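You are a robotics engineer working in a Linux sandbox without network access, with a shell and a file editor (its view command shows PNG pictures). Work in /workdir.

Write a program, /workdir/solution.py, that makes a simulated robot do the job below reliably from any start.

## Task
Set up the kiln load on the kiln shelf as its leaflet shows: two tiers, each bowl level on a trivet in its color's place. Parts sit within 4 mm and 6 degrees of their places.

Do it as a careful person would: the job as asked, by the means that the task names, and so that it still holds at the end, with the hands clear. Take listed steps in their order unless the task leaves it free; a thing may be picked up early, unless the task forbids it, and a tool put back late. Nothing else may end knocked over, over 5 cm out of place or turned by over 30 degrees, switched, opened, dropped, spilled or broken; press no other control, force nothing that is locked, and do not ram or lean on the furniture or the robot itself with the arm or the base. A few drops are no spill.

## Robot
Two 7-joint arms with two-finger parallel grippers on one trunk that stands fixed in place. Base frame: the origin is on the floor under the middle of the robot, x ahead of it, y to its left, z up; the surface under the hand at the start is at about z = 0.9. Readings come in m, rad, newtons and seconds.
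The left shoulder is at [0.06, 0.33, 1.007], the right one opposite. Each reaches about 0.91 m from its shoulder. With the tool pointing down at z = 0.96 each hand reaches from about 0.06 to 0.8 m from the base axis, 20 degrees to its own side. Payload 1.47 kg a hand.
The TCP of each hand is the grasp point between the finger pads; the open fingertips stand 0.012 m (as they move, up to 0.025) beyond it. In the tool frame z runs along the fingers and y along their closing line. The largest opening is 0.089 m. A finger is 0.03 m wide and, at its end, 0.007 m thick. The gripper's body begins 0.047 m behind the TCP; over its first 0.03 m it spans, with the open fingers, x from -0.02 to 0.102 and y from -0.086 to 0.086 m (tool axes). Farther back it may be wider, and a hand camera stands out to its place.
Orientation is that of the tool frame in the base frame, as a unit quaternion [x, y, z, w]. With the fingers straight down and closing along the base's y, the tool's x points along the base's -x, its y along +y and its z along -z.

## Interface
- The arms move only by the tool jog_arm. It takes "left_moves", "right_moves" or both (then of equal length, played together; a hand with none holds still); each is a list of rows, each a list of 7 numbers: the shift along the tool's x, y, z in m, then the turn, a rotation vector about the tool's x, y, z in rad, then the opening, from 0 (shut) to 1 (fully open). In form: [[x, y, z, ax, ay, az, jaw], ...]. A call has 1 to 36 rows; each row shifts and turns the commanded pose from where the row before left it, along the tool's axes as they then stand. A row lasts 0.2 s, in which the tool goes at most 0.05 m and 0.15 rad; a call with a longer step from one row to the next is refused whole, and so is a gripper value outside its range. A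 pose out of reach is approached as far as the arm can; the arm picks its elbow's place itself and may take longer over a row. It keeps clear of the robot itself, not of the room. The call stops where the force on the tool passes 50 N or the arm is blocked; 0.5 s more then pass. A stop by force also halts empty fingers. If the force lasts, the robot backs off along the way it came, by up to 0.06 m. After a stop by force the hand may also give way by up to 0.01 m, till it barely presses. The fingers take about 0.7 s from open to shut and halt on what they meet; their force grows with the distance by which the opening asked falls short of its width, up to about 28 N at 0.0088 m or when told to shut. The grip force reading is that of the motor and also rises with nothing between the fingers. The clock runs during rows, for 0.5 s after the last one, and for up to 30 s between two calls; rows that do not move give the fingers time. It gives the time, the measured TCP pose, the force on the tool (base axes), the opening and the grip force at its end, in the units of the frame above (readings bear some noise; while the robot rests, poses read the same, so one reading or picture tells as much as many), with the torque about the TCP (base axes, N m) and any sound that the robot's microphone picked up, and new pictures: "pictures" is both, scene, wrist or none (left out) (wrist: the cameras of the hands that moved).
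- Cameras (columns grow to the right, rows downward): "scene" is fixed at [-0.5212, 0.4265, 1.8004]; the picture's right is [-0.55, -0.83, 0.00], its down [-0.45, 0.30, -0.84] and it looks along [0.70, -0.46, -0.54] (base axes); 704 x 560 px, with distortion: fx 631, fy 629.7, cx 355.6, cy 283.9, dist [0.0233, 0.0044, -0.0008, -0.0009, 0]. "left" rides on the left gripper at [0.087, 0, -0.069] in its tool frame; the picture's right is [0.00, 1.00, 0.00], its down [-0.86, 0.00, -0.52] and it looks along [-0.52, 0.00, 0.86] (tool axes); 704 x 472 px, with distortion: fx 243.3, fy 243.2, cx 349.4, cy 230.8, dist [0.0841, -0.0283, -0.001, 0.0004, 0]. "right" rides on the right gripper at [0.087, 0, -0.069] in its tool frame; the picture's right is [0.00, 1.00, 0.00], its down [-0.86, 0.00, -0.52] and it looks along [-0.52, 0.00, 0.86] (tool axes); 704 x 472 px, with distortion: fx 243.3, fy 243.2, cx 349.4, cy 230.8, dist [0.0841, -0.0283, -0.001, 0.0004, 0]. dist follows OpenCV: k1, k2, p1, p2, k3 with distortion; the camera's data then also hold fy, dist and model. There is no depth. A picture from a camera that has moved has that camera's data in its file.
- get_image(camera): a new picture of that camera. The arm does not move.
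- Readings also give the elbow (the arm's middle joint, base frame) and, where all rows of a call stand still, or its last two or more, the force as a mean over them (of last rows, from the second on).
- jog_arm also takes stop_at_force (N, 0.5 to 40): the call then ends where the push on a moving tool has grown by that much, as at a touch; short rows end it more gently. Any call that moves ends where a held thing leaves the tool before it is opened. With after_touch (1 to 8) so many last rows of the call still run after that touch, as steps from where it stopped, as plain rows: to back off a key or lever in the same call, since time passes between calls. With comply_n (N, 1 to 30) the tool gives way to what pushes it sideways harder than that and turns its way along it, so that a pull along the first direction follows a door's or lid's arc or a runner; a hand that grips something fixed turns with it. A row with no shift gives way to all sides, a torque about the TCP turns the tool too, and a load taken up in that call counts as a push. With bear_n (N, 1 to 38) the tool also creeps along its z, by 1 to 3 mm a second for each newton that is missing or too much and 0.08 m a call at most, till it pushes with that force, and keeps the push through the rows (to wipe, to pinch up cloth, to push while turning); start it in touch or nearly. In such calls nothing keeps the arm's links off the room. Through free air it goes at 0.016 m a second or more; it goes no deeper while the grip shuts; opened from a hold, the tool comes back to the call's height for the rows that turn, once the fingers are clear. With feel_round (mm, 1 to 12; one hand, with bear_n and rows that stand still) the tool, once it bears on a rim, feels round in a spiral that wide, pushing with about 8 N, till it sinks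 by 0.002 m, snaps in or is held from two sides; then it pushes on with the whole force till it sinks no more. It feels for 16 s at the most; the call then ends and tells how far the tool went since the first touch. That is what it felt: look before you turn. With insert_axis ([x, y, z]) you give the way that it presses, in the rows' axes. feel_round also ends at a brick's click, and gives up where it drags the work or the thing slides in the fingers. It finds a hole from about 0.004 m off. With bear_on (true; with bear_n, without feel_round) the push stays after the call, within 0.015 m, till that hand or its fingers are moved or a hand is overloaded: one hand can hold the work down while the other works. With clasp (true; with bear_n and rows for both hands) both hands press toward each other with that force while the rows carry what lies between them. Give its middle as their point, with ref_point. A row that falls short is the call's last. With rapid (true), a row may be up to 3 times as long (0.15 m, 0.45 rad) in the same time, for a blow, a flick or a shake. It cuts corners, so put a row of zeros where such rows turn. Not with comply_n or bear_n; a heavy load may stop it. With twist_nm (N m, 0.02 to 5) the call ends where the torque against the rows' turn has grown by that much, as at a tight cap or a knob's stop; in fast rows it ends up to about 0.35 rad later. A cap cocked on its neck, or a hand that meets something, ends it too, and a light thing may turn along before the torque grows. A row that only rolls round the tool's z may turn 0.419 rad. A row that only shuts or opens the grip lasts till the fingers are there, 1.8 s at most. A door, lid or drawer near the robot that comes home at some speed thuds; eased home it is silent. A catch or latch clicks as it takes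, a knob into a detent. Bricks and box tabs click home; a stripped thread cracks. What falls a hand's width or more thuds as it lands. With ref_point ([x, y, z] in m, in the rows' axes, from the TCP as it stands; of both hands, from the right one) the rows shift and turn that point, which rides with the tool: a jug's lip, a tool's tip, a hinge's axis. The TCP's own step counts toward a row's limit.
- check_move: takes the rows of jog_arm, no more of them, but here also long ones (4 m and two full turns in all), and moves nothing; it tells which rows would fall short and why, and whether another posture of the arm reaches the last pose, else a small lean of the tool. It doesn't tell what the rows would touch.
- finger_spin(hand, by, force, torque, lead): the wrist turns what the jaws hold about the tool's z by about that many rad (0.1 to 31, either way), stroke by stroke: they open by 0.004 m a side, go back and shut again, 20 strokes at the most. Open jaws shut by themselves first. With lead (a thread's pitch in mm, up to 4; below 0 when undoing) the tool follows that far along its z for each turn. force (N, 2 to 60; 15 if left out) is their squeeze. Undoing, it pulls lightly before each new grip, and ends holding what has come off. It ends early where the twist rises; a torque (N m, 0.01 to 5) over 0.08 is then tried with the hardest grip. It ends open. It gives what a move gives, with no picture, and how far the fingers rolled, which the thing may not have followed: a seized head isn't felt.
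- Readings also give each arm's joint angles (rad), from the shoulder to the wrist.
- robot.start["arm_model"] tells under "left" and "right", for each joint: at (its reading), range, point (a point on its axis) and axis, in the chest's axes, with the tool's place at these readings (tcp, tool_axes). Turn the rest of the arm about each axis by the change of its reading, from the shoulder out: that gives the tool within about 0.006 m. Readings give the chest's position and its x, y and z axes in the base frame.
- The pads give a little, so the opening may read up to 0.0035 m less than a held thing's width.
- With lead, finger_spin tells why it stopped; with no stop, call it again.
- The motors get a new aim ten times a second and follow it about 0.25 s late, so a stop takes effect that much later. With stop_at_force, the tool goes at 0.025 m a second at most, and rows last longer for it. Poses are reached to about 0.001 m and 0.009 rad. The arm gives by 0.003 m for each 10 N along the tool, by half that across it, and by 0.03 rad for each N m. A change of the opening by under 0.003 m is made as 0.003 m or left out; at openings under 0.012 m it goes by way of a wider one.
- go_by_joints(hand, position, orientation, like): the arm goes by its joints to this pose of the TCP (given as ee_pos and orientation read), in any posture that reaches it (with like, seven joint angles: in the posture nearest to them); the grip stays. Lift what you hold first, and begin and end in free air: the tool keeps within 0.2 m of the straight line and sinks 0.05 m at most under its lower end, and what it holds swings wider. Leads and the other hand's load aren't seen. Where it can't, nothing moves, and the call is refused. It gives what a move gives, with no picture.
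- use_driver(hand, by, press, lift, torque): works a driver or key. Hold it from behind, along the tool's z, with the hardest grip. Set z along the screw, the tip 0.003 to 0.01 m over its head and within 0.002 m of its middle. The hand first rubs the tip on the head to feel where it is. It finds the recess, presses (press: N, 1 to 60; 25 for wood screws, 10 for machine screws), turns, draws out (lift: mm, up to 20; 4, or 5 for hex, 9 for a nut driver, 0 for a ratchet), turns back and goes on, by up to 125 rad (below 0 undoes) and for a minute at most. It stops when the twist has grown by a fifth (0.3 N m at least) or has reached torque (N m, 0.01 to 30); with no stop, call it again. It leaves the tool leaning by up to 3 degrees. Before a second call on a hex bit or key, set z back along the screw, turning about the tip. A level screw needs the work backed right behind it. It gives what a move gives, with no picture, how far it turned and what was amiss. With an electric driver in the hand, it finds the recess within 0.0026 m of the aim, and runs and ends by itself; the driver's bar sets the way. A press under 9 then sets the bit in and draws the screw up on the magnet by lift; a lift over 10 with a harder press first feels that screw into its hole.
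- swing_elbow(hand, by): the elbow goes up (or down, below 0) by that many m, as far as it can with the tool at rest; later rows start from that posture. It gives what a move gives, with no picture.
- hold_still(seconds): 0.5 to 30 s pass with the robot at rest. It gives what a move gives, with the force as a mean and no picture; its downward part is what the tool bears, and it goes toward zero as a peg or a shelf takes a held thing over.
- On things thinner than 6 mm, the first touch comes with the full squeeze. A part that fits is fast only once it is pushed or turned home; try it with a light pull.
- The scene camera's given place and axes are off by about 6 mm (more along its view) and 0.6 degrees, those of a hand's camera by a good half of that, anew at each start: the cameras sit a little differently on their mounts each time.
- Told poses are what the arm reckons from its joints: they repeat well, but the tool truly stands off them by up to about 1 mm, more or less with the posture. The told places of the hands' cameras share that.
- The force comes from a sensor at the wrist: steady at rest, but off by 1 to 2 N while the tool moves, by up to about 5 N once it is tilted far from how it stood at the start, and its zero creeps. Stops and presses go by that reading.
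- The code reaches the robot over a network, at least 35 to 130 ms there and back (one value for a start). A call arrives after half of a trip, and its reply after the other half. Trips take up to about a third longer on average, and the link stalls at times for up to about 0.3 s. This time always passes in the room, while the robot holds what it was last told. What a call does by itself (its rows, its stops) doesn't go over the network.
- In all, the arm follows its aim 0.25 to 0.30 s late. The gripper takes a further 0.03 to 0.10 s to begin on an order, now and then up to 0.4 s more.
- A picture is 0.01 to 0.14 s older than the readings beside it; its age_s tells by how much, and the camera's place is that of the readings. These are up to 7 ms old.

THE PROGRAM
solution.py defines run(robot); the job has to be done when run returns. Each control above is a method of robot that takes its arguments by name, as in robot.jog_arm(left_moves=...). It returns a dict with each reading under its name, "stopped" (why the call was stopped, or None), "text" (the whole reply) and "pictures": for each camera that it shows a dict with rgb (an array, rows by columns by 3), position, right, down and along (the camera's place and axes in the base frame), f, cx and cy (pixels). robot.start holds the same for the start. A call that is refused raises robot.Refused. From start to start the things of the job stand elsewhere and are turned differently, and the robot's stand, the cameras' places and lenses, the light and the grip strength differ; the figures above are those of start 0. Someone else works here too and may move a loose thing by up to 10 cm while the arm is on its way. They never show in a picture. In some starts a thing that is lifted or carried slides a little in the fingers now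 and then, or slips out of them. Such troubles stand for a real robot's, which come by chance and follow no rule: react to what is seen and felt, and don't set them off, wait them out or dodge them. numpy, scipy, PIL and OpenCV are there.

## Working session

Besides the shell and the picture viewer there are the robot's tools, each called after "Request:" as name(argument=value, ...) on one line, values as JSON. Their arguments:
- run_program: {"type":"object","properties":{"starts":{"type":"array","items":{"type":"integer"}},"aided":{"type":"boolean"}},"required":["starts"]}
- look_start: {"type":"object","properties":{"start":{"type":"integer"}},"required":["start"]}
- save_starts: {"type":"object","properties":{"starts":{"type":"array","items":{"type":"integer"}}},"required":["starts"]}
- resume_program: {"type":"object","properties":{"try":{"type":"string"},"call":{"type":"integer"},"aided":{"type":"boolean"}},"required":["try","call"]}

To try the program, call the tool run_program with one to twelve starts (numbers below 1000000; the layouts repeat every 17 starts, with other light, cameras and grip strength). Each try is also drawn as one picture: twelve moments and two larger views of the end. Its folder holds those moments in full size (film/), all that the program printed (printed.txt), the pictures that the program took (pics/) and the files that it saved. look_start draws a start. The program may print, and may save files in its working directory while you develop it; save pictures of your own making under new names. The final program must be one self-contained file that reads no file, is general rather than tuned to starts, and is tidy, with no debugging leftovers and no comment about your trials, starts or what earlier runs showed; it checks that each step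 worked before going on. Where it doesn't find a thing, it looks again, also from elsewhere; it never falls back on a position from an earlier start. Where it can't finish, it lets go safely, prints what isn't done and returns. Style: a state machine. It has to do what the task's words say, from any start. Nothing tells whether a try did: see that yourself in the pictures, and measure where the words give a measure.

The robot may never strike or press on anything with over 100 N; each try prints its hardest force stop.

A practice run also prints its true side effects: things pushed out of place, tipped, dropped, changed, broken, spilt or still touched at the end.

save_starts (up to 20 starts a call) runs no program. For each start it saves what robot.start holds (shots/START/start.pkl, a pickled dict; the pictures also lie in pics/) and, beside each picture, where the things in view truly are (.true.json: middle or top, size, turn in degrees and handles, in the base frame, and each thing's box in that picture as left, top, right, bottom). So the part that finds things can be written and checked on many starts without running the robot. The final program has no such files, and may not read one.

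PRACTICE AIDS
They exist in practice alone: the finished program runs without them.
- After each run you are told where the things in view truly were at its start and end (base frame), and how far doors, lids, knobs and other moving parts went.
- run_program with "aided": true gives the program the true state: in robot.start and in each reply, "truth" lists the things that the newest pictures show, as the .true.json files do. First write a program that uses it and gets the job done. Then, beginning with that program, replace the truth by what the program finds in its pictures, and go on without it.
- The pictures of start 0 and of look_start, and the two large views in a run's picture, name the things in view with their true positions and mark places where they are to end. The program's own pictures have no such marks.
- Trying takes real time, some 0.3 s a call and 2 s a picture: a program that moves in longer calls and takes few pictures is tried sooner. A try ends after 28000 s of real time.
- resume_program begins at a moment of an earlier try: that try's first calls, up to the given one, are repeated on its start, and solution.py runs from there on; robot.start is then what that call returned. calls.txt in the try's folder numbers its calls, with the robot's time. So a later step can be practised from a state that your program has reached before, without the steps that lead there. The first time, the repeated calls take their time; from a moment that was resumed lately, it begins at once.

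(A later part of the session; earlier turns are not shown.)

```bash
cd /workdir && cat src/c_see.py
```

```text
# ------------------------------------------------------------------------------------------------
# Pictures
# ------------------------------------------------------------------------------------------------

class Camera:
    """What is learnt about a hand camera: how it truly sits, and the tint that it gives to grey."""

    def __init__(self):
        self.mount, self.grey = np.zeros(6), np.zeros(2)


class View:
    """A picture from a hand camera."""

    def __init__(self, picture, camera, tool, opening):
        left, _, right = np.linalg.svd(np.array([picture[key] for key in ("right", "down", "along")]).T)
        self.told = frame(picture["position"], left @ right)
        self.camera, self.tool, self.opening = camera, tool, opening
        self.focal = np.array([picture["f"], picture.get("fy", picture["f"])])
        self.centre = np.array([picture["cx"], picture["cy"]])
        self.dist = picture.get("dist", np.zeros(5))
        self.rgb = np.asarray(picture["rgb"], np.float32)
        self.blurs, self.maps = {}, {}
        self.update()

    def update(self):
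        """Take over the mount's correction and mark what the hand hides."""
        self.pose = self.told @ nudged(np.eye(4), self.camera.mount)
        self.eye = self.pose[:3, 3]
        hidden = np.zeros(self.rgb.shape[:2], np.uint8)
        for corners in finger_blocks(self.opening):
            pixels = self.project(apply(self.tool, corners))
            cv2.fillConvexPoly(hidden, cv2.convexHull(pixels.round().astype(np.int32)), 1)
        hidden[int(0.84 * len(hidden)):] = hidden[0] = hidden[:, 0] = hidden[:, -1] = 1
        self.free = 1 - cv2.dilate(hidden, np.ones((5, 5), np.uint8))

    def project(self, points):
        local = (points - self.eye) @ self.pose[:3, :3]
        depth = np.maximum(local[..., 2], 1e-3)
        x, y = local[..., 0] / depth, local[..., 1] / depth
        k1, k2, p1, p2 = self.dist[:4]
        square_radius = np.minimum(x * x + y * y, 3.2)
        gain = 1 + square_radius * (k1 + k2 * square_radius)
        return self.centre + self.focal * np.stack(
            [x * gain + 2 * p1 * x * y + p2 * (square_radius + 2 * x * x),
             y * gain + 2 * p2 * x * y + p1 * (square_radius + 2 * y * y)], -1)

    def sample(self, image, pixels, how=cv2.INTER_LINEAR):
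        flat = np.clip(pixels, -9, 9999).astype(np.float32).reshape(pixels.shape[0], -1, 2)
        return cv2.remap(image, flat, None, how).reshape(pixels.shape[:-1] + image.shape[2:])

    def sees(self, pixels):
        return self.sample(self.free, pixels, cv2.INTER_NEAREST) > 0

    def covers(self, points, reach=0.42):
        """Which points are in the picture, near and seen from well above."""
        rays = self.eye - points
        distance = np.linalg.norm(rays, axis=-1)
        return self.sees(self.project(points)) & (distance < reach) & (rays[..., 2] > 0.45 * distance)

    def blurred(self, width):
        if width not in self.blurs:
            self.blurs[width] = cv2.GaussianBlur(self.rgb, (0, 0), width)
        return self.blurs[width]

    def feature(self, name):
        """A map of the picture: how much darker than its surroundings, or how much of an edge."""
        if not self.maps:
            image = self.blurred(0.8)
            grey = image.mean(2) + 10
            slopes = [cv2.Sobel(image, -1, *order) / 8 for order in ((1, 0), (0, 1))]
            slope = np.sqrt(sum((part ** 2).mean(2) for part in slopes))
            around = cv2.morphologyEx(grey, cv2.MORPH_CLOSE, np.ones((27, 27), np.uint8))
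            self.maps = {"edge": np.tanh(15 * slope / grey), "dark": np.tanh(3 * (1 - grey / around))}
        return self.maps[name]

    def locate(self, points, tangents):
        """The pixels of edge points, and the picture's directions along them and to their left."""
        pixels = self.project(points)
        along = unit(self.project(points + 1e-4 * tangents) - pixels)
        return pixels, along, along[..., ::-1] * (1, -1)


def contrast_of(change, wanted):
    """How well changes of colour agree with the wanted ones."""
    return np.where(wanted.any(-1), (change * wanted).sum(-1), np.sqrt((change ** 2).mean(-1)))


def outline_in(view, kind, pose):
    return OUTLINES[kind](apply(inverse(pose), view.eye))


def rate(kind, poses, views, blur=0.8):
    """For each of some similar poses, how well the pictures show the outline there: up to 1."""
    poses = np.asarray(poses)
    total, count = np.zeros(len(poses)), np.zeros(len(poses))
    for view in views:
        edges = outline_in(view, kind, poses[len(poses) // 2])
        if len(edges) == 0:
            continue
        turned = poses[:, :3, :3].transpose(0, 2, 1)
        pixels, _, left = view.locate(edges[:, :3] @ turned + poses[:, None, :3, 3], edges[:, 3:6] @ turned)
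        ahead, behind = (view.sample(view.blurred(blur), pixels + side * 1.3 * blur * left) for side in (1, -1))
        change = (ahead - behind) / ((ahead + behind).mean(-1, keepdims=True) / 2 + 10)
        seen = view.sees(pixels)
        total += (np.tanh(7 * contrast_of(change, edges[:, 6:])) * seen).sum(1)
        count += seen.sum(1)
    return total / (count + 10)


def search(kind, pose, views, steps, axes=np.eye(3), blur=1.5):
    """The best pose on a grid round a guess. steps maps an index of nudged's step to its values."""
    grid = np.zeros((int(np.prod([len(values) for values in steps.values()])), 6))
    grid[:, list(steps)] = list(product(*steps.values()))
    poses = np.tile(pose, (len(grid), 1, 1))
    poses[:, :3, 3] += grid[:, :3] @ axes.T
    poses[:, :3, :3] = spin(grid[:, 3:] @ axes.T) @ pose[:3, :3]
    return poses[np.argmax(rate(kind, poses, views, blur))]


def measure_edges(view, kind, pose, reach):
    """Seek the outline's points in the picture, within reach pixels to either side.

    Gives the points found, how far in pixels each lies off, and how that changes as the point moves.
    """
    edges = outline_in(view, kind, pose)
    if len(edges) == 0:
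        return np.zeros((0, 3)), np.zeros(0), np.zeros((0, 3))
    points = apply(pose, edges[:, :3])
    pixels, along, left = view.locate(points, edges[:, 3:6] @ pose[:3, :3].T)
    offsets = span(reach + 1.5, 0.5)
    across = pixels[:, None] + offsets[:, None] * left[:, None]
    profile = sum(view.sample(view.blurred(0.6), across + slide * along[:, None], cv2.INTER_CUBIC)
                  for slide in (-0.6, 0.6)) / 2
    change = (profile[:, 2:] - profile[:, :-2]) / (profile.mean((1, 2), keepdims=True) + 10)
    strength = contrast_of(change, edges[:, None, 6:])
    if kind == "bowl":
        rim = BOWL_RIM * view.focal[0] / np.linalg.norm(pose[:3, 3] - view.eye)
        strength = cv2.GaussianBlur(strength, (0, 0), sigmaX=1.1 * rim, sigmaY=1e-3)
    offsets = offsets[1:-1]
    best = 1 + np.argmax((strength * np.exp(-0.5 * (offsets / (reach + 1)) ** 2))[:, 1:-1], 1)
    before, peak, after = (strength[np.arange(len(best)), best + shift] for shift in (-1, 0, 1))
    fraction = np.clip(0.5 * (before - after) / np.minimum(before - 2 * peak + after, -1e-9), -1, 1)
    off = offsets[best] + 0.5 * fraction
    found = (peak > 0.02) & view.sees(pixels) & view.sees(pixels + off[:, None] * left)
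    slopes = np.stack([((view.project(points + 1e-4 * axis) - pixels) * left).sum(1) / 1e-4
                       for axis in np.eye(3)], 1)
    return points[found], off[found], slopes[found]


def motion_rows(points, slopes, origin, axes):
    """How edge offsets change with a shift and a turn about the origin, in the given axes."""
    return np.hstack([slopes @ axes, np.cross(points - origin, slopes) @ axes])


def solve(rows, offsets, state, spread, reach):
    """A robust least-squares step for a state whose entries should stay within their spread."""
    prior = np.diag(1 / np.square(spread))
    rest = offsets
    for scale in np.geomspace(reach, reach / 3, 5):
        weights = 1 / (1 + (rest / scale) ** 2)
        step = np.linalg.solve(rows.T @ (rows * weights[:, None]) + prior,
                               rows.T @ (weights * offsets) - prior @ state)
        rest = offsets - rows @ step
    return step


def fit(kind, pose, views, spread, axes=np.eye(3), reaches=(3, 2, 1.5, 1)):
    """Fit an outline to the pictures. spread tells how far each entry of nudged's step may go."""
    state = np.zeros(6)
    for reach in reaches:
        now = nudged(pose, state, axes)
        points, offsets, slopes = map(np.concatenate, zip(*(measure_edges(view, kind, now, reach)
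                                                            for view in views)))
        state += solve(motion_rows(points, slopes, now[:3, 3], axes), offsets, state, spread, reach)
    return nudged(pose, state, axes)


def calibrate(shelf, views, cameras):
    """Fit the shelf's pose and the corrections of the cameras' mounts together."""
    spread = np.r_[ON_SUPPORT, np.tile([MM, MM, 2 * MM, 0.002, 0.002, 0.002], len(cameras))]
    state = np.r_[np.zeros(6), np.concatenate([camera.mount for camera in cameras])]
    for reach in (12, 9, 6, 4, 3, 2, 1.5):
        now = nudged(shelf, state[:6])
        rows, offsets = [], []
        for view in views:
            points, off, slopes = measure_edges(view, "shelf", now, reach)
            mount = -motion_rows(points, slopes, view.eye, view.pose[:3, :3])
            rows.append(np.hstack([motion_rows(points, slopes, now[:3, 3], np.eye(3))]
                                  + [mount * (view.camera is camera) for camera in cameras]))
            offsets.append(off)
        state += solve(np.vstack(rows), np.concatenate(offsets), state, spread, reach)
        for camera, values in zip(cameras, state[6:].reshape(-1, 6)):
            camera.mount = values.copy()
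        for view in views:
            view.update()
    return nudged(shelf, state[:6])


# ------------------------------------------------------------------------------------------------
# Finding things
# ------------------------------------------------------------------------------------------------

def band(values, low, high):
    return (values >= low) & (values <= high)


def ring_pattern(distance, width):
    return np.abs(distance) < width, band(np.abs(distance), 2.5 * width, 4.5 * width)


def shelf_pattern(x, y):
    pockets = np.hypot(np.abs(x) - 33 * MM, np.abs(y) - 33 * MM) - 27 * MM
    sides = np.maximum(np.abs(x), np.abs(y)) - SHELF_HALF
    return ring_pattern(np.minimum(np.abs(pockets), np.abs(sides)), 3 * MM)


def deck_pattern(x, y):
    return ring_pattern(np.min([np.hypot(x - a, y - b) for a, b in DECK_RINGS], 0) - DECK_RING, 2.2 * MM)


def trivet_pattern(x, y):
    radius = np.hypot(x, y)
    aside = radius * np.abs(np.sin(wrap(np.arctan2(y, x), THIRD)))
    return (aside < 1.6 * MM) & (radius < 24 * MM), (aside > 9 * MM) & (radius < 30 * MM)


def post_pattern(x, y):
    radius = np.hypot(x, y)
    return radius < 5 * MM, band(radius, 7 * MM, 11 * MM)


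@dataclass(frozen=True)
class Pattern:
    """How a kind of thing looks from above: where a feature at some height is high, and where low."""
    feature: str
    height: float
    regions: object
    size: float
    cell: float
    yaws: tuple = (0.0,)


PATTERNS = {
    "shelf": Pattern("edge", SHELF_HEIGHT, shelf_pattern, 0.14, 3 * MM, tuple(np.arange(30) * TURN / 120)),
    "deck": Pattern("edge", DECK_PLATE + MM, deck_pattern, 0.09, 2 * MM, tuple(np.arange(30) * TURN / 90)),
    "trivet": Pattern("dark", 4 * MM, trivet_pattern, 0.03, 1.5 * MM, tuple(np.arange(12) * TURN / 36)),
    "post": Pattern("dark", POST_HEIGHT, post_pattern, 0.012, 1.5 * MM),
    "bowl": Pattern("edge", BOWL_HEIGHT, lambda x, y: ring_pattern(np.hypot(x, y) - 21.3 * MM, 1.6 * MM),
                    0.03, 1.5 * MM),
    "jar": Pattern("edge", JAR_HEIGHT, lambda x, y: ring_pattern(np.hypot(x, y) - JAR_RADIUS, 3 * MM),
                   0.066, 3 * MM)}


def bar_pattern(x, y):
    return ring_pattern(np.maximum(np.abs(x) - POST_HEIGHT / 2, np.abs(y) - 12 * MM), 2 * MM)


def blot_pattern(x, y):
    return np.hypot(x, y) < 15 * MM, band(np.hypot(x, y), 25 * MM, 34 * MM)


FALLEN_PATTERNS = {
    "trivet": Pattern("dark", 10 * MM, blot_pattern, 0.035, 2 * MM),
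    "post": Pattern("edge", POST_RADIUS, bar_pattern, 0.045, 2 * MM, tuple(np.arange(18) * TURN / 36)),
    "bowl": Pattern("edge", 6 * MM, lambda x, y: ring_pattern(np.hypot(x, y) - 21 * MM, 2.5 * MM), 0.035, 2 * MM)}


def mosaic(views, feature, points):
    """The mean of a feature over the views that cover the points, and how many do."""
    total, count = np.zeros(points.shape[:-1], np.float32), np.zeros(points.shape[:-1], np.float32)
    for view in views:
        if view.covers(points[::8, ::8]).any():
            covered = view.covers(points)
            total += covered * view.sample(view.feature(feature), view.project(points))
            count += covered
    return total / (count + 0.5), count


def candidates(pattern, views, area, floor, most):
    """The most likely poses of a thing that rests at the height floor in (x0, x1, y0, y1)."""
    xs, ys = (np.arange(low - pattern.size, high + pattern.size, pattern.cell)
              for low, high in (area[:2], area[2:]))
    points = np.stack(np.broadcast_arrays(xs[:, None], ys, floor + pattern.height), -1)
    image, _ = mosaic(views, pattern.feature, points)
    x, y = np.meshgrid(*[span(pattern.size, pattern.cell)] * 2, indexing="ij")
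    responses = []
    for yaw in pattern.yaws:
        high, low = pattern.regions(x * np.cos(yaw) + y * np.sin(yaw), y * np.cos(yaw) - x * np.sin(yaw))
        responses.append(cv2.filter2D(image, -1, np.float32(high / high.sum() - low / low.sum())))
    response = np.max(responses, 0) * band(xs, *area[:2])[:, None] * band(ys, *area[2:])
    peaks = np.argwhere((response == maximum_filter(response, int(0.02 / pattern.cell))) & (response > 0.02))
    peaks = sorted(map(tuple, peaks), key=lambda peak: -response[peak])[:most]
    return [level(xs[i], ys[j], floor, pattern.yaws[np.argmax([each[i, j] for each in responses])])
            for i, j in peaks]


def views_of(kind, pose, views, most=6):
    """The nearest views that show a thing."""
    point = apply(pose, [[0, 0, PATTERNS[kind].height]])
    showing = [view for view in views if view.covers(point)[0]]
    return sorted(showing, key=lambda view: np.linalg.norm(view.eye - point))[:most]


ON_SUPPORT = np.array([0.01, 0.01, 0.1 * MM, 1e-6, 1e-6, 0.2])
LEANING = 0.07
FREE = np.array([0.01, 0.01, 0.01, 0.3, 0.3, 0.3])
LEAST_RATING = {"shelf": 0.55, "deck": 0.15, "trivet": 0.55, "bowl": 0.5, "post": 0.52, "jar": 0.48}


def best_views(kind, pose, views, most=3):
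    """The views that show a thing best; in the others something may stand in the way."""
    return sorted(views, key=lambda view: -rate(kind, [pose], [view])[0])[:most]


def refine(kind, pose, views):
    """The rating and pose of a thing that stands level near a guess."""
    if kind == "deck":
        steps = {0: span(3 * MM, 1.5 * MM), 1: span(3 * MM, 1.5 * MM), 5: span(0.04, 0.013)}
        turns = [search(kind, pose @ level(yaw=index * THIRD), views[:2], steps, blur=0.8) for index in range(3)]
        pose = turns[np.argmax(rate(kind, turns, views))]
    elif kind == "shelf":
        pose = fit(kind, pose, views, ON_SUPPORT, reaches=(8, 5, 3))
        turns = [pose @ level(yaw=index * TURN / 4) for index in range(4)]
        pose = turns[np.argmax(rate(kind, turns, views, blur=1.5))]
    pose = fit(kind, pose, views, ON_SUPPORT)
    return rate(kind, [pose], best_views(kind, pose, views))[0], pose


def find(kind, views, area, floor, most):
    """Ratings and poses of the things of a kind in an area, the best first."""
    found = []
    for guess in candidates(PATTERNS[kind], views, area, floor, most):
        showing = views_of(kind, guess, views)
        if showing:
            found.append(refine(kind, guess, showing))
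    return sorted((each for each in found if each[0] > LEAST_RATING[kind]), key=lambda each: -each[0])


def sight(kind, guess, views):
    """The rating and pose of a thing that has at most slid some millimetres from a guess."""
    reach = 3 * MM if kind == "deck" else 6 * MM
    steps = {0: span(reach, MM), 1: span(reach, MM)}
    if kind == "trivet":
        steps[5] = span(0.1, 0.05)
    pose = fit(kind, search(kind, guess, views, steps), views, ON_SUPPORT, reaches=(4, 2, 1.5, 1))
    return rate(kind, [pose], views)[0], pose


def measure(kind, guess, views):
    """Like sight, but from several sides, so that it also shows where a thing is tilted or raised."""
    _, slid = sight(kind, guess, views)
    views = best_views(kind, slid, views)
    freed = fit(kind, slid, views, FREE)
    ratings = [rate(kind, [pose], views)[0] for pose in (slid, freed)]
    differs = tilt(inverse(slid) @ freed) > LEANING or abs((middle(kind, freed) - middle(kind, slid))[2]) > 3 * MM
    print('     free', kind, np.round(ratings, 2), fmt(inverse(slid) @ freed), file=LOG)  # DEV
    return (ratings[1], freed) if differs and ratings[1] > ratings[0] + 0.02 else (ratings[0], slid)


def best_fit(kind, starts, shifts, views, spread):
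    """The rating and pose of the best fit that begins at one of the starts, moved by one of the shifts."""
    guesses = []
    for start in starts:
        poses = np.tile(start, (len(shifts), 1, 1))
        poses[:, :3, 3] += shifts
        ratings = rate(kind, poses, views, blur=2.5)
        guesses.append((ratings.max(), poses[ratings.argmax()]))
    poses = [fit(kind, pose, views, spread, reaches=(6, 5, 4, 3, 2, 1.5, 1))
             for _, pose in sorted(guesses, key=lambda guess: -guess[0])[:6]]
    return max(((rate(kind, [pose], best_views(kind, pose, views))[0], pose) for pose in poses),
               key=lambda each: each[0])


def find_resting(kind, point, floor, views):
    """The rating and pose of a part that has come to rest on a floor, any way up, near a point."""
    starts = [resting(kind, attitude(yaw, lean), *point[:2], floor) for lean in RESTS[kind] for yaw in ALL_ROUND]
    return best_fit(kind, starts, np.array(list(product(*[span(12 * MM, 3 * MM)] * 2, [0]))), views, ON_SUPPORT)


def find_leaning(kind, point, views):
    """The rating and pose of a part that leans on something, with its middle near a point."""
    leans = np.linspace(0, np.pi, 11)[:6 if kind == "post" else None]
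    twirls = np.arange(6) * THIRD / 6 if kind == "trivet" else [0]
    rotations = [attitude(yaw, lean, twirl) for lean, twirl in product(leans, twirls)
                 for yaw in np.linspace(0, TURN, max(1, round(20 * np.sin(lean))), endpoint=False)]
    starts = [frame(point - HEIGHTS[kind] / 2 * rotation[:, 2], rotation) for rotation in rotations]
    return best_fit(kind, starts, np.array(list(product(span(9 * MM, 4.5 * MM), repeat=3))), views, FREE)


def bare_spots(views, area):
    """Points of the counter round which the pictures show nothing."""
    xs, ys = np.arange(*area[:2], 3 * MM), np.arange(*area[2:], 3 * MM)
    points = np.stack(np.broadcast_arrays(xs[:, None], ys, TABLE), -1)
    image, count = mosaic(views, "edge", points)
    busy = maximum_filter((image > 0.2) | (count < 2), 27, mode="constant", cval=True)
    return list(points[::10, ::10][~busy[::10, ::10]])


def find_leaflet(views):
    guess = level(0.72, 0.05, TABLE + 5 * MM)
    pose = search("leaflet", guess, views, {0: span(0.18, 6 * MM), 1: span(0.33, 12 * MM)}, blur=3)
    pose = fit("leaflet", pose, views, ON_SUPPORT, reaches=(8, 5, 3, 2))
    return pose if rate("leaflet", [pose], views)[0] > 0.4 else None


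def tints(view, points):
    """Red and blue against green, as logarithms, at those of the points that the view shows."""
    pixels = view.project(points)
    colours = np.log(view.sample(view.blurred(0.8), pixels)[view.sees(pixels)] + 5)
    return colours[:, [0, 2]] - colours[:, [1]]


def colour_of(pose, views):
    """The name of a bowl's colour, or None where it is none of the leaflet's."""
    inside = apply(pose, [(x, y, 0.7 * BOWL_HEIGHT) for x, y in product(span(9 * MM, 3 * MM), repeat=2)])
    seen = np.vstack([tints(view, inside) - view.camera.grey for view in best_views("bowl", pose, views)])
    if len(seen) == 0:
        return None
    misses = {name: np.linalg.norm(np.median(seen, 0) - tint) for name, tint in TINTS.items()}
    name = min(misses, key=misses.get)
    return name if misses[name] < 0.17 else None
```

```bash
cd /workdir && cat src/d_world.py src/e_arm.py src/f_plan.py
```

```text
# ------------------------------------------------------------------------------------------------
# The leaflet's plan and the things on the counter
# ------------------------------------------------------------------------------------------------

@dataclass(frozen=True, eq=False)
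class Place:
    """Where a part belongs, in the frame of the shelf or the deck: x to the back, y to the left."""
    name: str
    kind: str
    base: str
    pose: np.ndarray
    colour: str = None


def leaflet_plan():
    def tier(base, spots, floor):
        trivets = [Place(f"trivet for the {colour} bowl", "trivet", base, level(*spot, floor))
                   for colour, spot in spots.items()]
        bowls = [Place(f"{colour} bowl", "bowl", base, level(*spot, floor + TRIVET_SEAT), colour)
                 for colour, spot in spots.items()]
        return trivets + bowls

    corners = {"back left": (1, 1), "back right": (1, -1), "front left": (-1, 1), "front right": (-1, -1)}
    pockets = {colour: 33 * MM * np.array(corner)
               for colour, corner in zip(("red", "yellow", "green", "blue"), corners.values())}
    socket = SHELF_HEIGHT - SOCKET_DEPTH
    return (tier("shelf", pockets, SHELF_HEIGHT - POCKET_DEPTH)
            + [Place(f"{name} post", "post", "shelf", level(*72 * MM * np.array(corner), socket))
               for name, corner in corners.items()]
            + [Place("deck", "deck", "shelf", level(z=socket + POST_HEIGHT - PIN_LENGTH))]
            + tier("deck", dict(zip(("orange", "purple", "white"), DECK_RINGS)), DECK_PLATE))


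PLAN = leaflet_plan()
COUNTS = {kind: sum(place.kind == kind for place in PLAN) for kind in ("deck", "post", "bowl", "trivet")}
PERIODS = {"trivet": THIRD, "deck": TURN}


def prism(height, length=0.0, width=0.0, radius=0.0, middle=0.0, yaw=0.0, rise=0.0):
    """An upright rounded box: half length and width, and how steeply its top rises along its length."""
    return level(yaw=yaw) @ level(x=middle, z=height), length, width, radius, rise


LEAFLET_HALF_DEPTH = LEAFLET_LENGTH * np.cos(LEAFLET_SLOPE) / 2
SOLIDS = {
    "shelf": [prism(SHELF_HEIGHT, SHELF_HALF, SHELF_HALF)],
    "deck": [prism(DECK_PLATE + 2.5 * MM, DECK_HALF, DECK_HALF), prism(KNOB_TOP, radius=KNOB_RADIUS)],
    "trivet": [prism(TRIVET_HEIGHT, 12 * MM, radius=MM, middle=12 * MM, yaw=k * THIRD) for k in range(3)],
    "bowl": [prism(BOWL_HEIGHT, radius=BOWL_RADIUS)],
    "post": [prism(POST_HEIGHT, radius=POST_RADIUS)],
    "jar": [prism(JAR_HEIGHT + MM, radius=JAR_RADIUS + MM)],
    "leaflet": [prism(LEAFLET_HALF_DEPTH * np.tan(LEAFLET_SLOPE) + 3 * MM, LEAFLET_HALF_DEPTH, LEAFLET_WIDTH / 2,
                      3 * MM, LEAFLET_HALF_DEPTH, rise=np.tan(LEAFLET_SLOPE))]}


@dataclass(eq=False)
class Thing:
    """A thing where it was last seen. misses holds the tool's poses at grasps of it that failed."""
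    kind: str
    pose: np.ndarray
    colour: str = None
    place: Place = None
    lost: bool = False
    misses: list = field(default_factory=list)

    @property
    def middle(self):
        return middle(self.kind, self.pose)

    @property
    def upright(self):
        return tilt(self.pose) < LEANING

    @property
    def stray(self):
        """Whether it is neither in its place nor standing on the counter."""
        return self.place is None and not (self.upright and self.pose[2, 3] < TABLE + 4 * MM)

    def prisms(self):
        if self.upright:
            return [(self.pose @ top, *sizes) for top, *sizes in SOLIDS[self.kind]]
        points = apply(self.pose, body(self.kind))
        centre, (length, width), angle = cv2.minAreaRect(np.float32(points[:, :2] / MM))
        top = points[:, 2].max() + (KNOB_TOP - DECK_PLATE) * (self.kind == "deck")
        return [(level(*np.multiply(centre, MM), top, np.radians(angle)), length * MM / 2, width * MM / 2, 0, 0)]


class Obstacles:
    """Things as prisms that reach down to the counter: what is clear stays clear on the way up."""

    def __init__(self, things, above=0.0):
        self.rows = np.reshape([(*top[:3, 3], heading(top), *sizes) for thing in things
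                                for top, *sizes in thing.prisms() if top[2, 3] > above], (-1, 8))

    def gaps(self, points):
        """How far points lie beside and above each prism near them, and the prisms' steepness."""
        middle = points[:, :2].mean(0)
        radius = np.linalg.norm(points[:, :2] - middle, axis=1).max() + 0.03
        sizes = np.hypot(self.rows[:, 4], self.rows[:, 5]) + self.rows[:, 6]
        near = np.linalg.norm(self.rows[:, :2] - middle, axis=1) < radius + sizes
        x, y, top, yaw, length, width, rounding, rise = self.rows[near].T
        dx, dy = points[:, :1] - x, points[:, 1:2] - y
        ahead, aside = dx * np.cos(yaw) + dy * np.sin(yaw), dy * np.cos(yaw) - dx * np.sin(yaw)
        beside = np.hypot(np.maximum(np.abs(ahead) - length, 0), np.maximum(np.abs(aside) - width, 0)) - rounding
        return beside, points[:, 2:] - top - rise * np.clip(ahead, -length, length), np.hypot(1, rise)

    def clearance(self, points):
        beside, above, steep = self.gaps(points)
        return np.hypot(np.maximum(beside, 0), np.maximum(above / steep, 0)).min(initial=0.03)

    def lift(self, points, margin):
        """How far points have to rise to be clear by a margin."""
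        beside, above, steep = self.gaps(points)
        return (margin * steep - above)[beside < margin].max(initial=0.0)


# ------------------------------------------------------------------------------------------------
# The arms
# ------------------------------------------------------------------------------------------------

class Stopped(Exception):
    """A move did not come to its end."""


def pointing(yaw=0.0, pitch=0.0):
    """The tool's axes, fingers down: the camera looks toward yaw, and pitch leans the tips that way."""
    return Rotation.from_euler("ZY", [yaw, -pitch]).as_matrix() @ np.diag([-1.0, 1.0, -1.0])


def tool_yaw(pose):
    return np.arctan2(-pose[0, 1], pose[1, 1])


def row_between(first, second):
    step = inverse(first) @ second
    return np.r_[step[:3, 3], Rotation.from_matrix(step[:3, :3]).as_rotvec()]


def blend(first, second, share):
    step = share * row_between(first, second)
    return first @ frame(step[:3], spin(step[3:]))


class Arm:
    WRIST_REACH, WRIST_BEHIND, WRIST_ASIDE = 0.643, 0.247, 0.076

    def __init__(self, robot, side):
        self.robot, self.side = robot, side
        self.sign = 1 if side == "left" else -1
        self.shoulder = np.array([0.06, 0.33 * self.sign, 1.007])
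        self.camera = Camera()
        self.read(robot.start)
        self.aim, self.asked, self.parked = self.pose, FULL_OPENING, False

    def read(self, reply):
        rotation = Rotation.from_quat(reply[f"{self.side}_orientation"]).as_matrix()
        self.pose = frame(reply[f"{self.side}_ee_pos"], rotation)
        self.opening = reply[f"{self.side}_opening"]
        self.joints = np.array(reply[f"{self.side}_joint angles"])
        self.reply = reply  # DEV

    def azimuth(self, pose):
        return np.arctan2(pose[1, 3] - self.shoulder[1], pose[0, 3] - self.shoulder[0])

    def twist(self, pose):
        """The last joint's turn from the middle of its range; it cannot pass half a turn."""
        return wrap(tool_yaw(pose) - self.azimuth(pose) - np.pi)

    def slack(self, pose):
        """How much farther the arm could stretch."""
        along = pose[:3, 2]
        out = pose[:3, 3] - self.WRIST_BEHIND * along - self.shoulder
        wrist = out - self.WRIST_ASIDE * unit(out - (out @ along) * along)
        return self.WRIST_REACH - np.linalg.norm(wrist)

    def sweep(self, start, end):
        """Closely spaced poses from start to end, turning the way round that the last joint allows."""
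        turn = self.twist(end) - self.twist(start) + wrap(self.azimuth(end) - self.azimuth(start))
        leans = [frame(rotation=level(yaw=-tool_yaw(pose))[:3, :3] @ pose[:3, :3]) for pose in (start, end)]
        shift = end[:3, 3] - start[:3, 3]
        count = 1 + int(max(np.linalg.norm(shift) / 0.03, np.hypot(turn, np.linalg.norm(row_between(*leans))) / 0.135))
        return [level(*(start[:3, 3] + share * shift), tool_yaw(start) + share * turn) @ blend(*leans, share)
                for share in np.arange(1, count + 1) / count]

    def row(self, step):
        return [*map(float, step), float(self.asked / FULL_OPENING)]

    def rows_to(self, poses, pace):
        """Rows that lead through the poses, with a pause where the way bends sharply."""
        rows, last, way = [], self.aim, np.zeros(3)
        for pose in poses:
            step, shift = row_between(last, pose), pose[:3, 3] - last[:3, 3]
            if min(np.linalg.norm(way), np.linalg.norm(shift)) > 2 * MM and unit(way) @ unit(shift) < 0.6:
                rows += [self.row(np.zeros(6))] * 2
            count = 1 + int(max(np.linalg.norm(step[:3]) / pace, np.linalg.norm(step[3:]) / 0.14))
            between = [blend(last, pose, index / count) for index in range(count + 1)]
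            rows += [self.row(row_between(*pair)) for pair in zip(between, between[1:])]
            last, way = pose, shift
        return rows

    def can_follow(self, poses):
        """Ask the robot whether it reaches all the poses from its present posture."""
        picked = [self.aim] + [poses[int(index)] for index in np.linspace(0, len(poses) - 1, min(36, len(poses)))]
        try:
            reply = self.robot.check_move(**{f"{self.side}_moves": [self.row(row_between(*pair))
                                                                    for pair in zip(picked, picked[1:])]})
        except self.robot.Refused as refusal:
            print("   refused", refusal, file=LOG)  # DEV
            return False
        if "fall short" in reply["text"]: print("   check:", reply["text"][:250].replace("\n", " "), file=LOG)  # DEV
        return "fall short" not in reply["text"]

    def jog(self, rows, aim, **options):
        """Play rows; tells why they were stopped, if they were."""
        self.parked = False
        for first in range(0, len(rows), 36):
            reply = self.robot.jog_arm(**{f"{self.side}_moves": rows[first:first + 36]}, pictures="none", **options)
            self.read(reply)
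            if reply["stopped"] or "out of reach" in reply["text"]:
                self.aim = self.pose
                return reply["stopped"] or "out of reach"
        self.aim = aim
        return None

    def move(self, poses, opening=None, pace=0.045):
        self.asked = self.asked if opening is None else opening
        why = self.jog(self.rows_to(poses, pace) + [self.row(np.zeros(6))], poses[-1])
        if why:
            raise Stopped(why)

    def feel(self, pose, force, pace):
        """Go toward a pose; tells whether a touch ended the move."""
        return self.jog(self.rows_to([pose], pace), pose, stop_at_force=force) is not None

    def true_to(self, pose):
        """The aim that makes up for the arm's present lag behind its aim."""
        return frame(pose[:3, 3] + self.aim[:3, 3] - self.pose[:3, 3],
                     self.aim[:3, :3] @ self.pose[:3, :3].T @ pose[:3, :3])

    def grip(self, opening):
        self.asked = opening
        self.jog([self.row(np.zeros(6))] * 2, self.aim)

    def look(self):
        reply = self.robot.get_image(camera=self.side)
        if f"{self.side}_ee_pos" in reply:
            self.read(reply)
        self.reply = {**self.reply, 'truth': reply.get('truth')}  # DEV
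        return View(reply["pictures"][self.side], self.camera, self.pose, self.opening)

    def unwind(self, pose):
        """Go by the joints to a pose in free air, with the elbow straight up."""
        like = [-self.sign * self.azimuth(pose), -0.5, 0, 1.8, 0, 1.3, self.sign * self.twist(pose)]
        self.read(self.robot.go_by_joints(hand=self.side, position=pose[:3, 3].tolist(), like=list(map(float, like)),
                                          orientation=Rotation.from_matrix(pose[:3, :3]).as_quat().tolist()))
        self.aim = self.pose


# ------------------------------------------------------------------------------------------------
# Grasps and routes
# ------------------------------------------------------------------------------------------------

HOVER = 0.035
LOW_CLUTTER = 0.03
APPROACH = {"trivet": 0.018, "bowl": 0.058, "post": 0.040, "deck": 0.034}
RELEASE = {"trivet": 0.014, "bowl": 0.054, "post": 0.034, "deck": 0.028}
WIDTHS = {"trivet": (0.0006, 0.004), "bowl": (0.039, 0.046), "post": (0.018, 0.024), "deck": (0.0105, 0.016)}


# The leans at which a fallen part may be set down, the best first. A bowl on its rim rolls upright.
RIGHTING = {"trivet": (0, -np.pi / 2, np.pi), "bowl": (0, 1.66, np.pi), "post": (0, np.pi / 2), "deck": (0,)}


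def hold(on_part, on_tool, yaw, pitch):
    """The tool's pose in a part's frame that brings two points together, given in millimetres."""
    return frame(MM * np.array(on_part), pointing(yaw, pitch)) @ frame(-MM * np.array(on_tool))


def upright_grips(kind):
    """The ways to hold a part that stands and stays upright, each with a cost."""
    for pitch in (0, -0.15, 0.15, -0.3, 0.3, -0.45, 0.45):
        dip = 15.5 * abs(np.sin(pitch))
        if kind == "trivet":
            if pitch > -0.4:
                yield 0, hold((20, 0, 4 + dip), (0, 0, 24.5), 0, pitch)
            yield 4, hold((20, 0, 4 + dip), (0, 0, 24.5), np.pi, pitch)
        elif kind == "bowl":
            yield 0, hold((0, 0, 20), (np.interp(pitch, (-0.3, 0), (0, 5.5)), 0, 15), 0, pitch)
        elif kind == "post":
            yield 0, hold((0, 0, 45), (0, 0, 14.5), 0, pitch)
        elif abs(pitch) < 0.4:
            for yaw in ALL_ROUND:
                yield 0, hold((0, 0, 30 + dip / 2), (0, 0, 13), yaw, pitch)


def turning_grips(kind):
    """Ways to hold a part from any side, down to the corner of the fingertips, each with a cost."""
    pinch, tip = {"trivet": ((19.5, 0, 10), 24.5), "bowl": ((0, 0, 17), 24), "post": ((0, 0, 42), 25.5)}[kind]
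    pads = [(0, 0, 10), (0.3, 0, 6), (1, 0, 2)] + [(cost, side * aside, inset) for side in (1, -1) for cost, aside, inset
                                                   in ((0.5, 9, 6), (1, 9, 3), (1.5, 14, 1))]
    other_wings = body("trivet")[len(body("trivet")) // 3:]
    for (cost, aside, inset), yaw, pitch in product(pads, (0, np.pi), np.arange(36) * TURN / 36):
        grip = hold(pinch, (aside, 0, tip - inset), yaw, pitch)
        x, y, z = apply(inverse(grip), other_wings).T / MM
        if kind != "trivet" or not np.any((np.abs(x) < 16.5) & (np.abs(y) < 22) & (z < tip + 1)):
            yield cost, grip


def like_poses(kind, pose, seated=False):
    """The poses that are as good as this one. On its trivet a bowl is held between the wings."""
    yaws = {"deck": [0], "trivet": THREE_WAYS, "bowl": THREE_WAYS if seated else ALL_ROUND, "post": ALL_ROUND}
    poses = [pose]
    if kind in ("bowl", "post") and np.sin(tilt(pose)) > LEANING:
        poses = [frame(pose[:3, 3], attitude(np.arctan2(pose[1, 2], pose[0, 2]), tilt(pose)))]
    if kind == "post" and tilt(pose) > 1:
        poses.append(poses[0] @ frame(POST_HEIGHT * UP, attitude(0, np.pi)))
    return [each @ level(yaw=yaw) for each in poses for yaw in yaws[kind]]


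def shortfall(value, least, ample):
    """A cost that is nought from ample on, one at least, and endless under that."""
    return np.inf if value < least else max(0.0, (ample - value) / (ample - least)) ** 2


def pose_cost(arm, tool, points, obstacles, floor=TABLE):
    """How awkward a pose of the tool is: by its lean, the arm's reach and what is near the hand."""
    lean, roll = np.pi - tilt(tool), abs(tool[2, 1])
    if lean > 1.1 or roll > 0.5 or (points @ tool[2, :3]).min() + tool[2, 3] < floor + 1.2 * MM:
        return np.inf
    cost = (5 * lean ** 2 + 20 * roll ** 2 + shortfall(np.pi - abs(arm.twist(tool)), 0.3, 0.8)
            + 2 * shortfall(min(arm.slack(tool), arm.slack(raised(tool, HOVER))), 0.006, 0.04))
    if cost == np.inf:
        return cost
    return cost + 5 * shortfall(obstacles.clearance(apply(tool, points)), 3 * MM, 11 * MM)


def upper_hull(heights):
    """The lowest profile over the heights that has no dip."""
    hull = []
    for index, height in enumerate(heights):
        while len(hull) > 1 and ((heights[hull[-1]] - heights[hull[-2]]) * (index - hull[-2])
                                 <= (height - heights[hull[-2]]) * (hull[-1] - hull[-2])):
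            hull.pop()
        hull.append(index)
    return np.interp(np.arange(len(heights)), hull, heights[hull])


def route(arm, start, end, points, obstacles, least_height):
    """Poses from start to end, low but clear of everything, or None. points are in the tool frame."""
    def drawn_in(pose, distance):
        return frame(distance * unit(np.r_[arm.shoulder[:2] - pose[:2, 3], 0])) @ pose

    def height(pose, margin, floor):
        placed = apply(pose, points)
        return pose[2, 3] + max(obstacles.lift(placed, margin), TABLE + floor + margin - placed[:, 2].min())

    for margin, floor in ((0.016, least_height), (0.016, LOW_CLUTTER), (0.008, LOW_CLUTTER)):
        options = []
        for first, second in ((0, 0), (0.08, 0), (0, 0.08), (0.08, 0.08), (0.16, 0), (0, 0.16), (0.16, 0.16)):
            corners = [start] + [drawn_in(start, first)] * (first > 0) + [drawn_in(end, second)] * (second > 0) + [end]
            poses = [start] + [pose for pair in zip(corners, corners[1:]) for pose in arm.sweep(*pair)]
            if min(pose[0, 3] for pose in poses) < min(0.24, start[0, 3], end[0, 3]) - MM:
                continue
            heights = upper_hull(np.array([height(pose, margin, floor) for pose in poses]))
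            poses = [raised(pose, z - pose[2, 3]) for pose, z in zip(poses, heights)]
            if all(arm.slack(pose) > min(0.003, arm.slack(start) - MM) for pose in poses):
                options.append((heights.max() + (first + second) / 3, poses + [end]))
                if heights.max() < max(heights[0], heights[-1]) + 0.02:
                    break
        if options:
            return min(options, key=lambda option: option[0])[1]
    return None


@dataclass(eq=False)
class Transfer:
    """A way to bring a part to a goal; place is None where the goal is a spot on the counter."""
    cost: float
    arm: Arm
    part: Thing
    grip: np.ndarray
    source: np.ndarray
    goal: np.ndarray
    place: Place
    setbacks: int = 0


def surroundings(things, part, pose):
    """What the hand has to keep clear of while it holds a part at a pose, and the floor there."""
    floor = lowest(part.kind, pose)
    others = [thing for thing in things if thing is not part
              and not (part.kind == "bowl" and thing.kind == "trivet" and apart(thing.pose, pose) < 8 * MM)]
    return Obstacles(others, above=floor + 6 * MM), floor


def transfers(arms, things, part, goals, place):
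    """The ways to bring a part with one grasp to one of the goals, which are pairs of cost and poses."""
    kind = part.kind
    plain = kind == "deck" or (part.upright and all(tilt(poses[0]) < LEANING for _, poses in goals))
    points = np.vstack([hand_points(APPROACH[kind]), *finger_blocks(WIDTHS[kind][1])])
    starts = [(0, like_poses(kind, part.pose), surroundings(things, part, part.pose))]
    ends = [(cost, poses, surroundings(things, part, poses[0])) for cost, poses in goals]

    def rated(arm, grip, choices):
        costs = [(extra + pose_cost(arm, pose @ grip, points, *near), pose)
                 for extra, poses, near in choices for pose in poses]
        return sorted((each for each in costs if each[0] < np.inf), key=lambda each: each[0])[:24]

    for arm, (cost, grip) in product(arms, upright_grips(kind) if plain else turning_grips(kind)):
        sources = rated(arm, grip, starts)
        targets = rated(arm, grip, ends) if sources else []
        for first, source in sources if targets else []:
            first += 6 * sum(np.linalg.norm(row_between(miss, source @ grip) * (20, 20, 20, 1, 1, 1)) < 0.4
                             for miss in part.misses)
            twist = arm.twist(source @ grip)
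            second, target = min(((each + 0.1 * abs(arm.twist(pose @ grip) - twist), pose) for each, pose in targets),
                                 key=lambda each: each[0])
            turning = 0.05 * abs(twist - arm.twist(arm.aim))
            yield Transfer(cost + first + second + turning + 0.3 * arm.parked, arm, part, grip, source, target, place)
```

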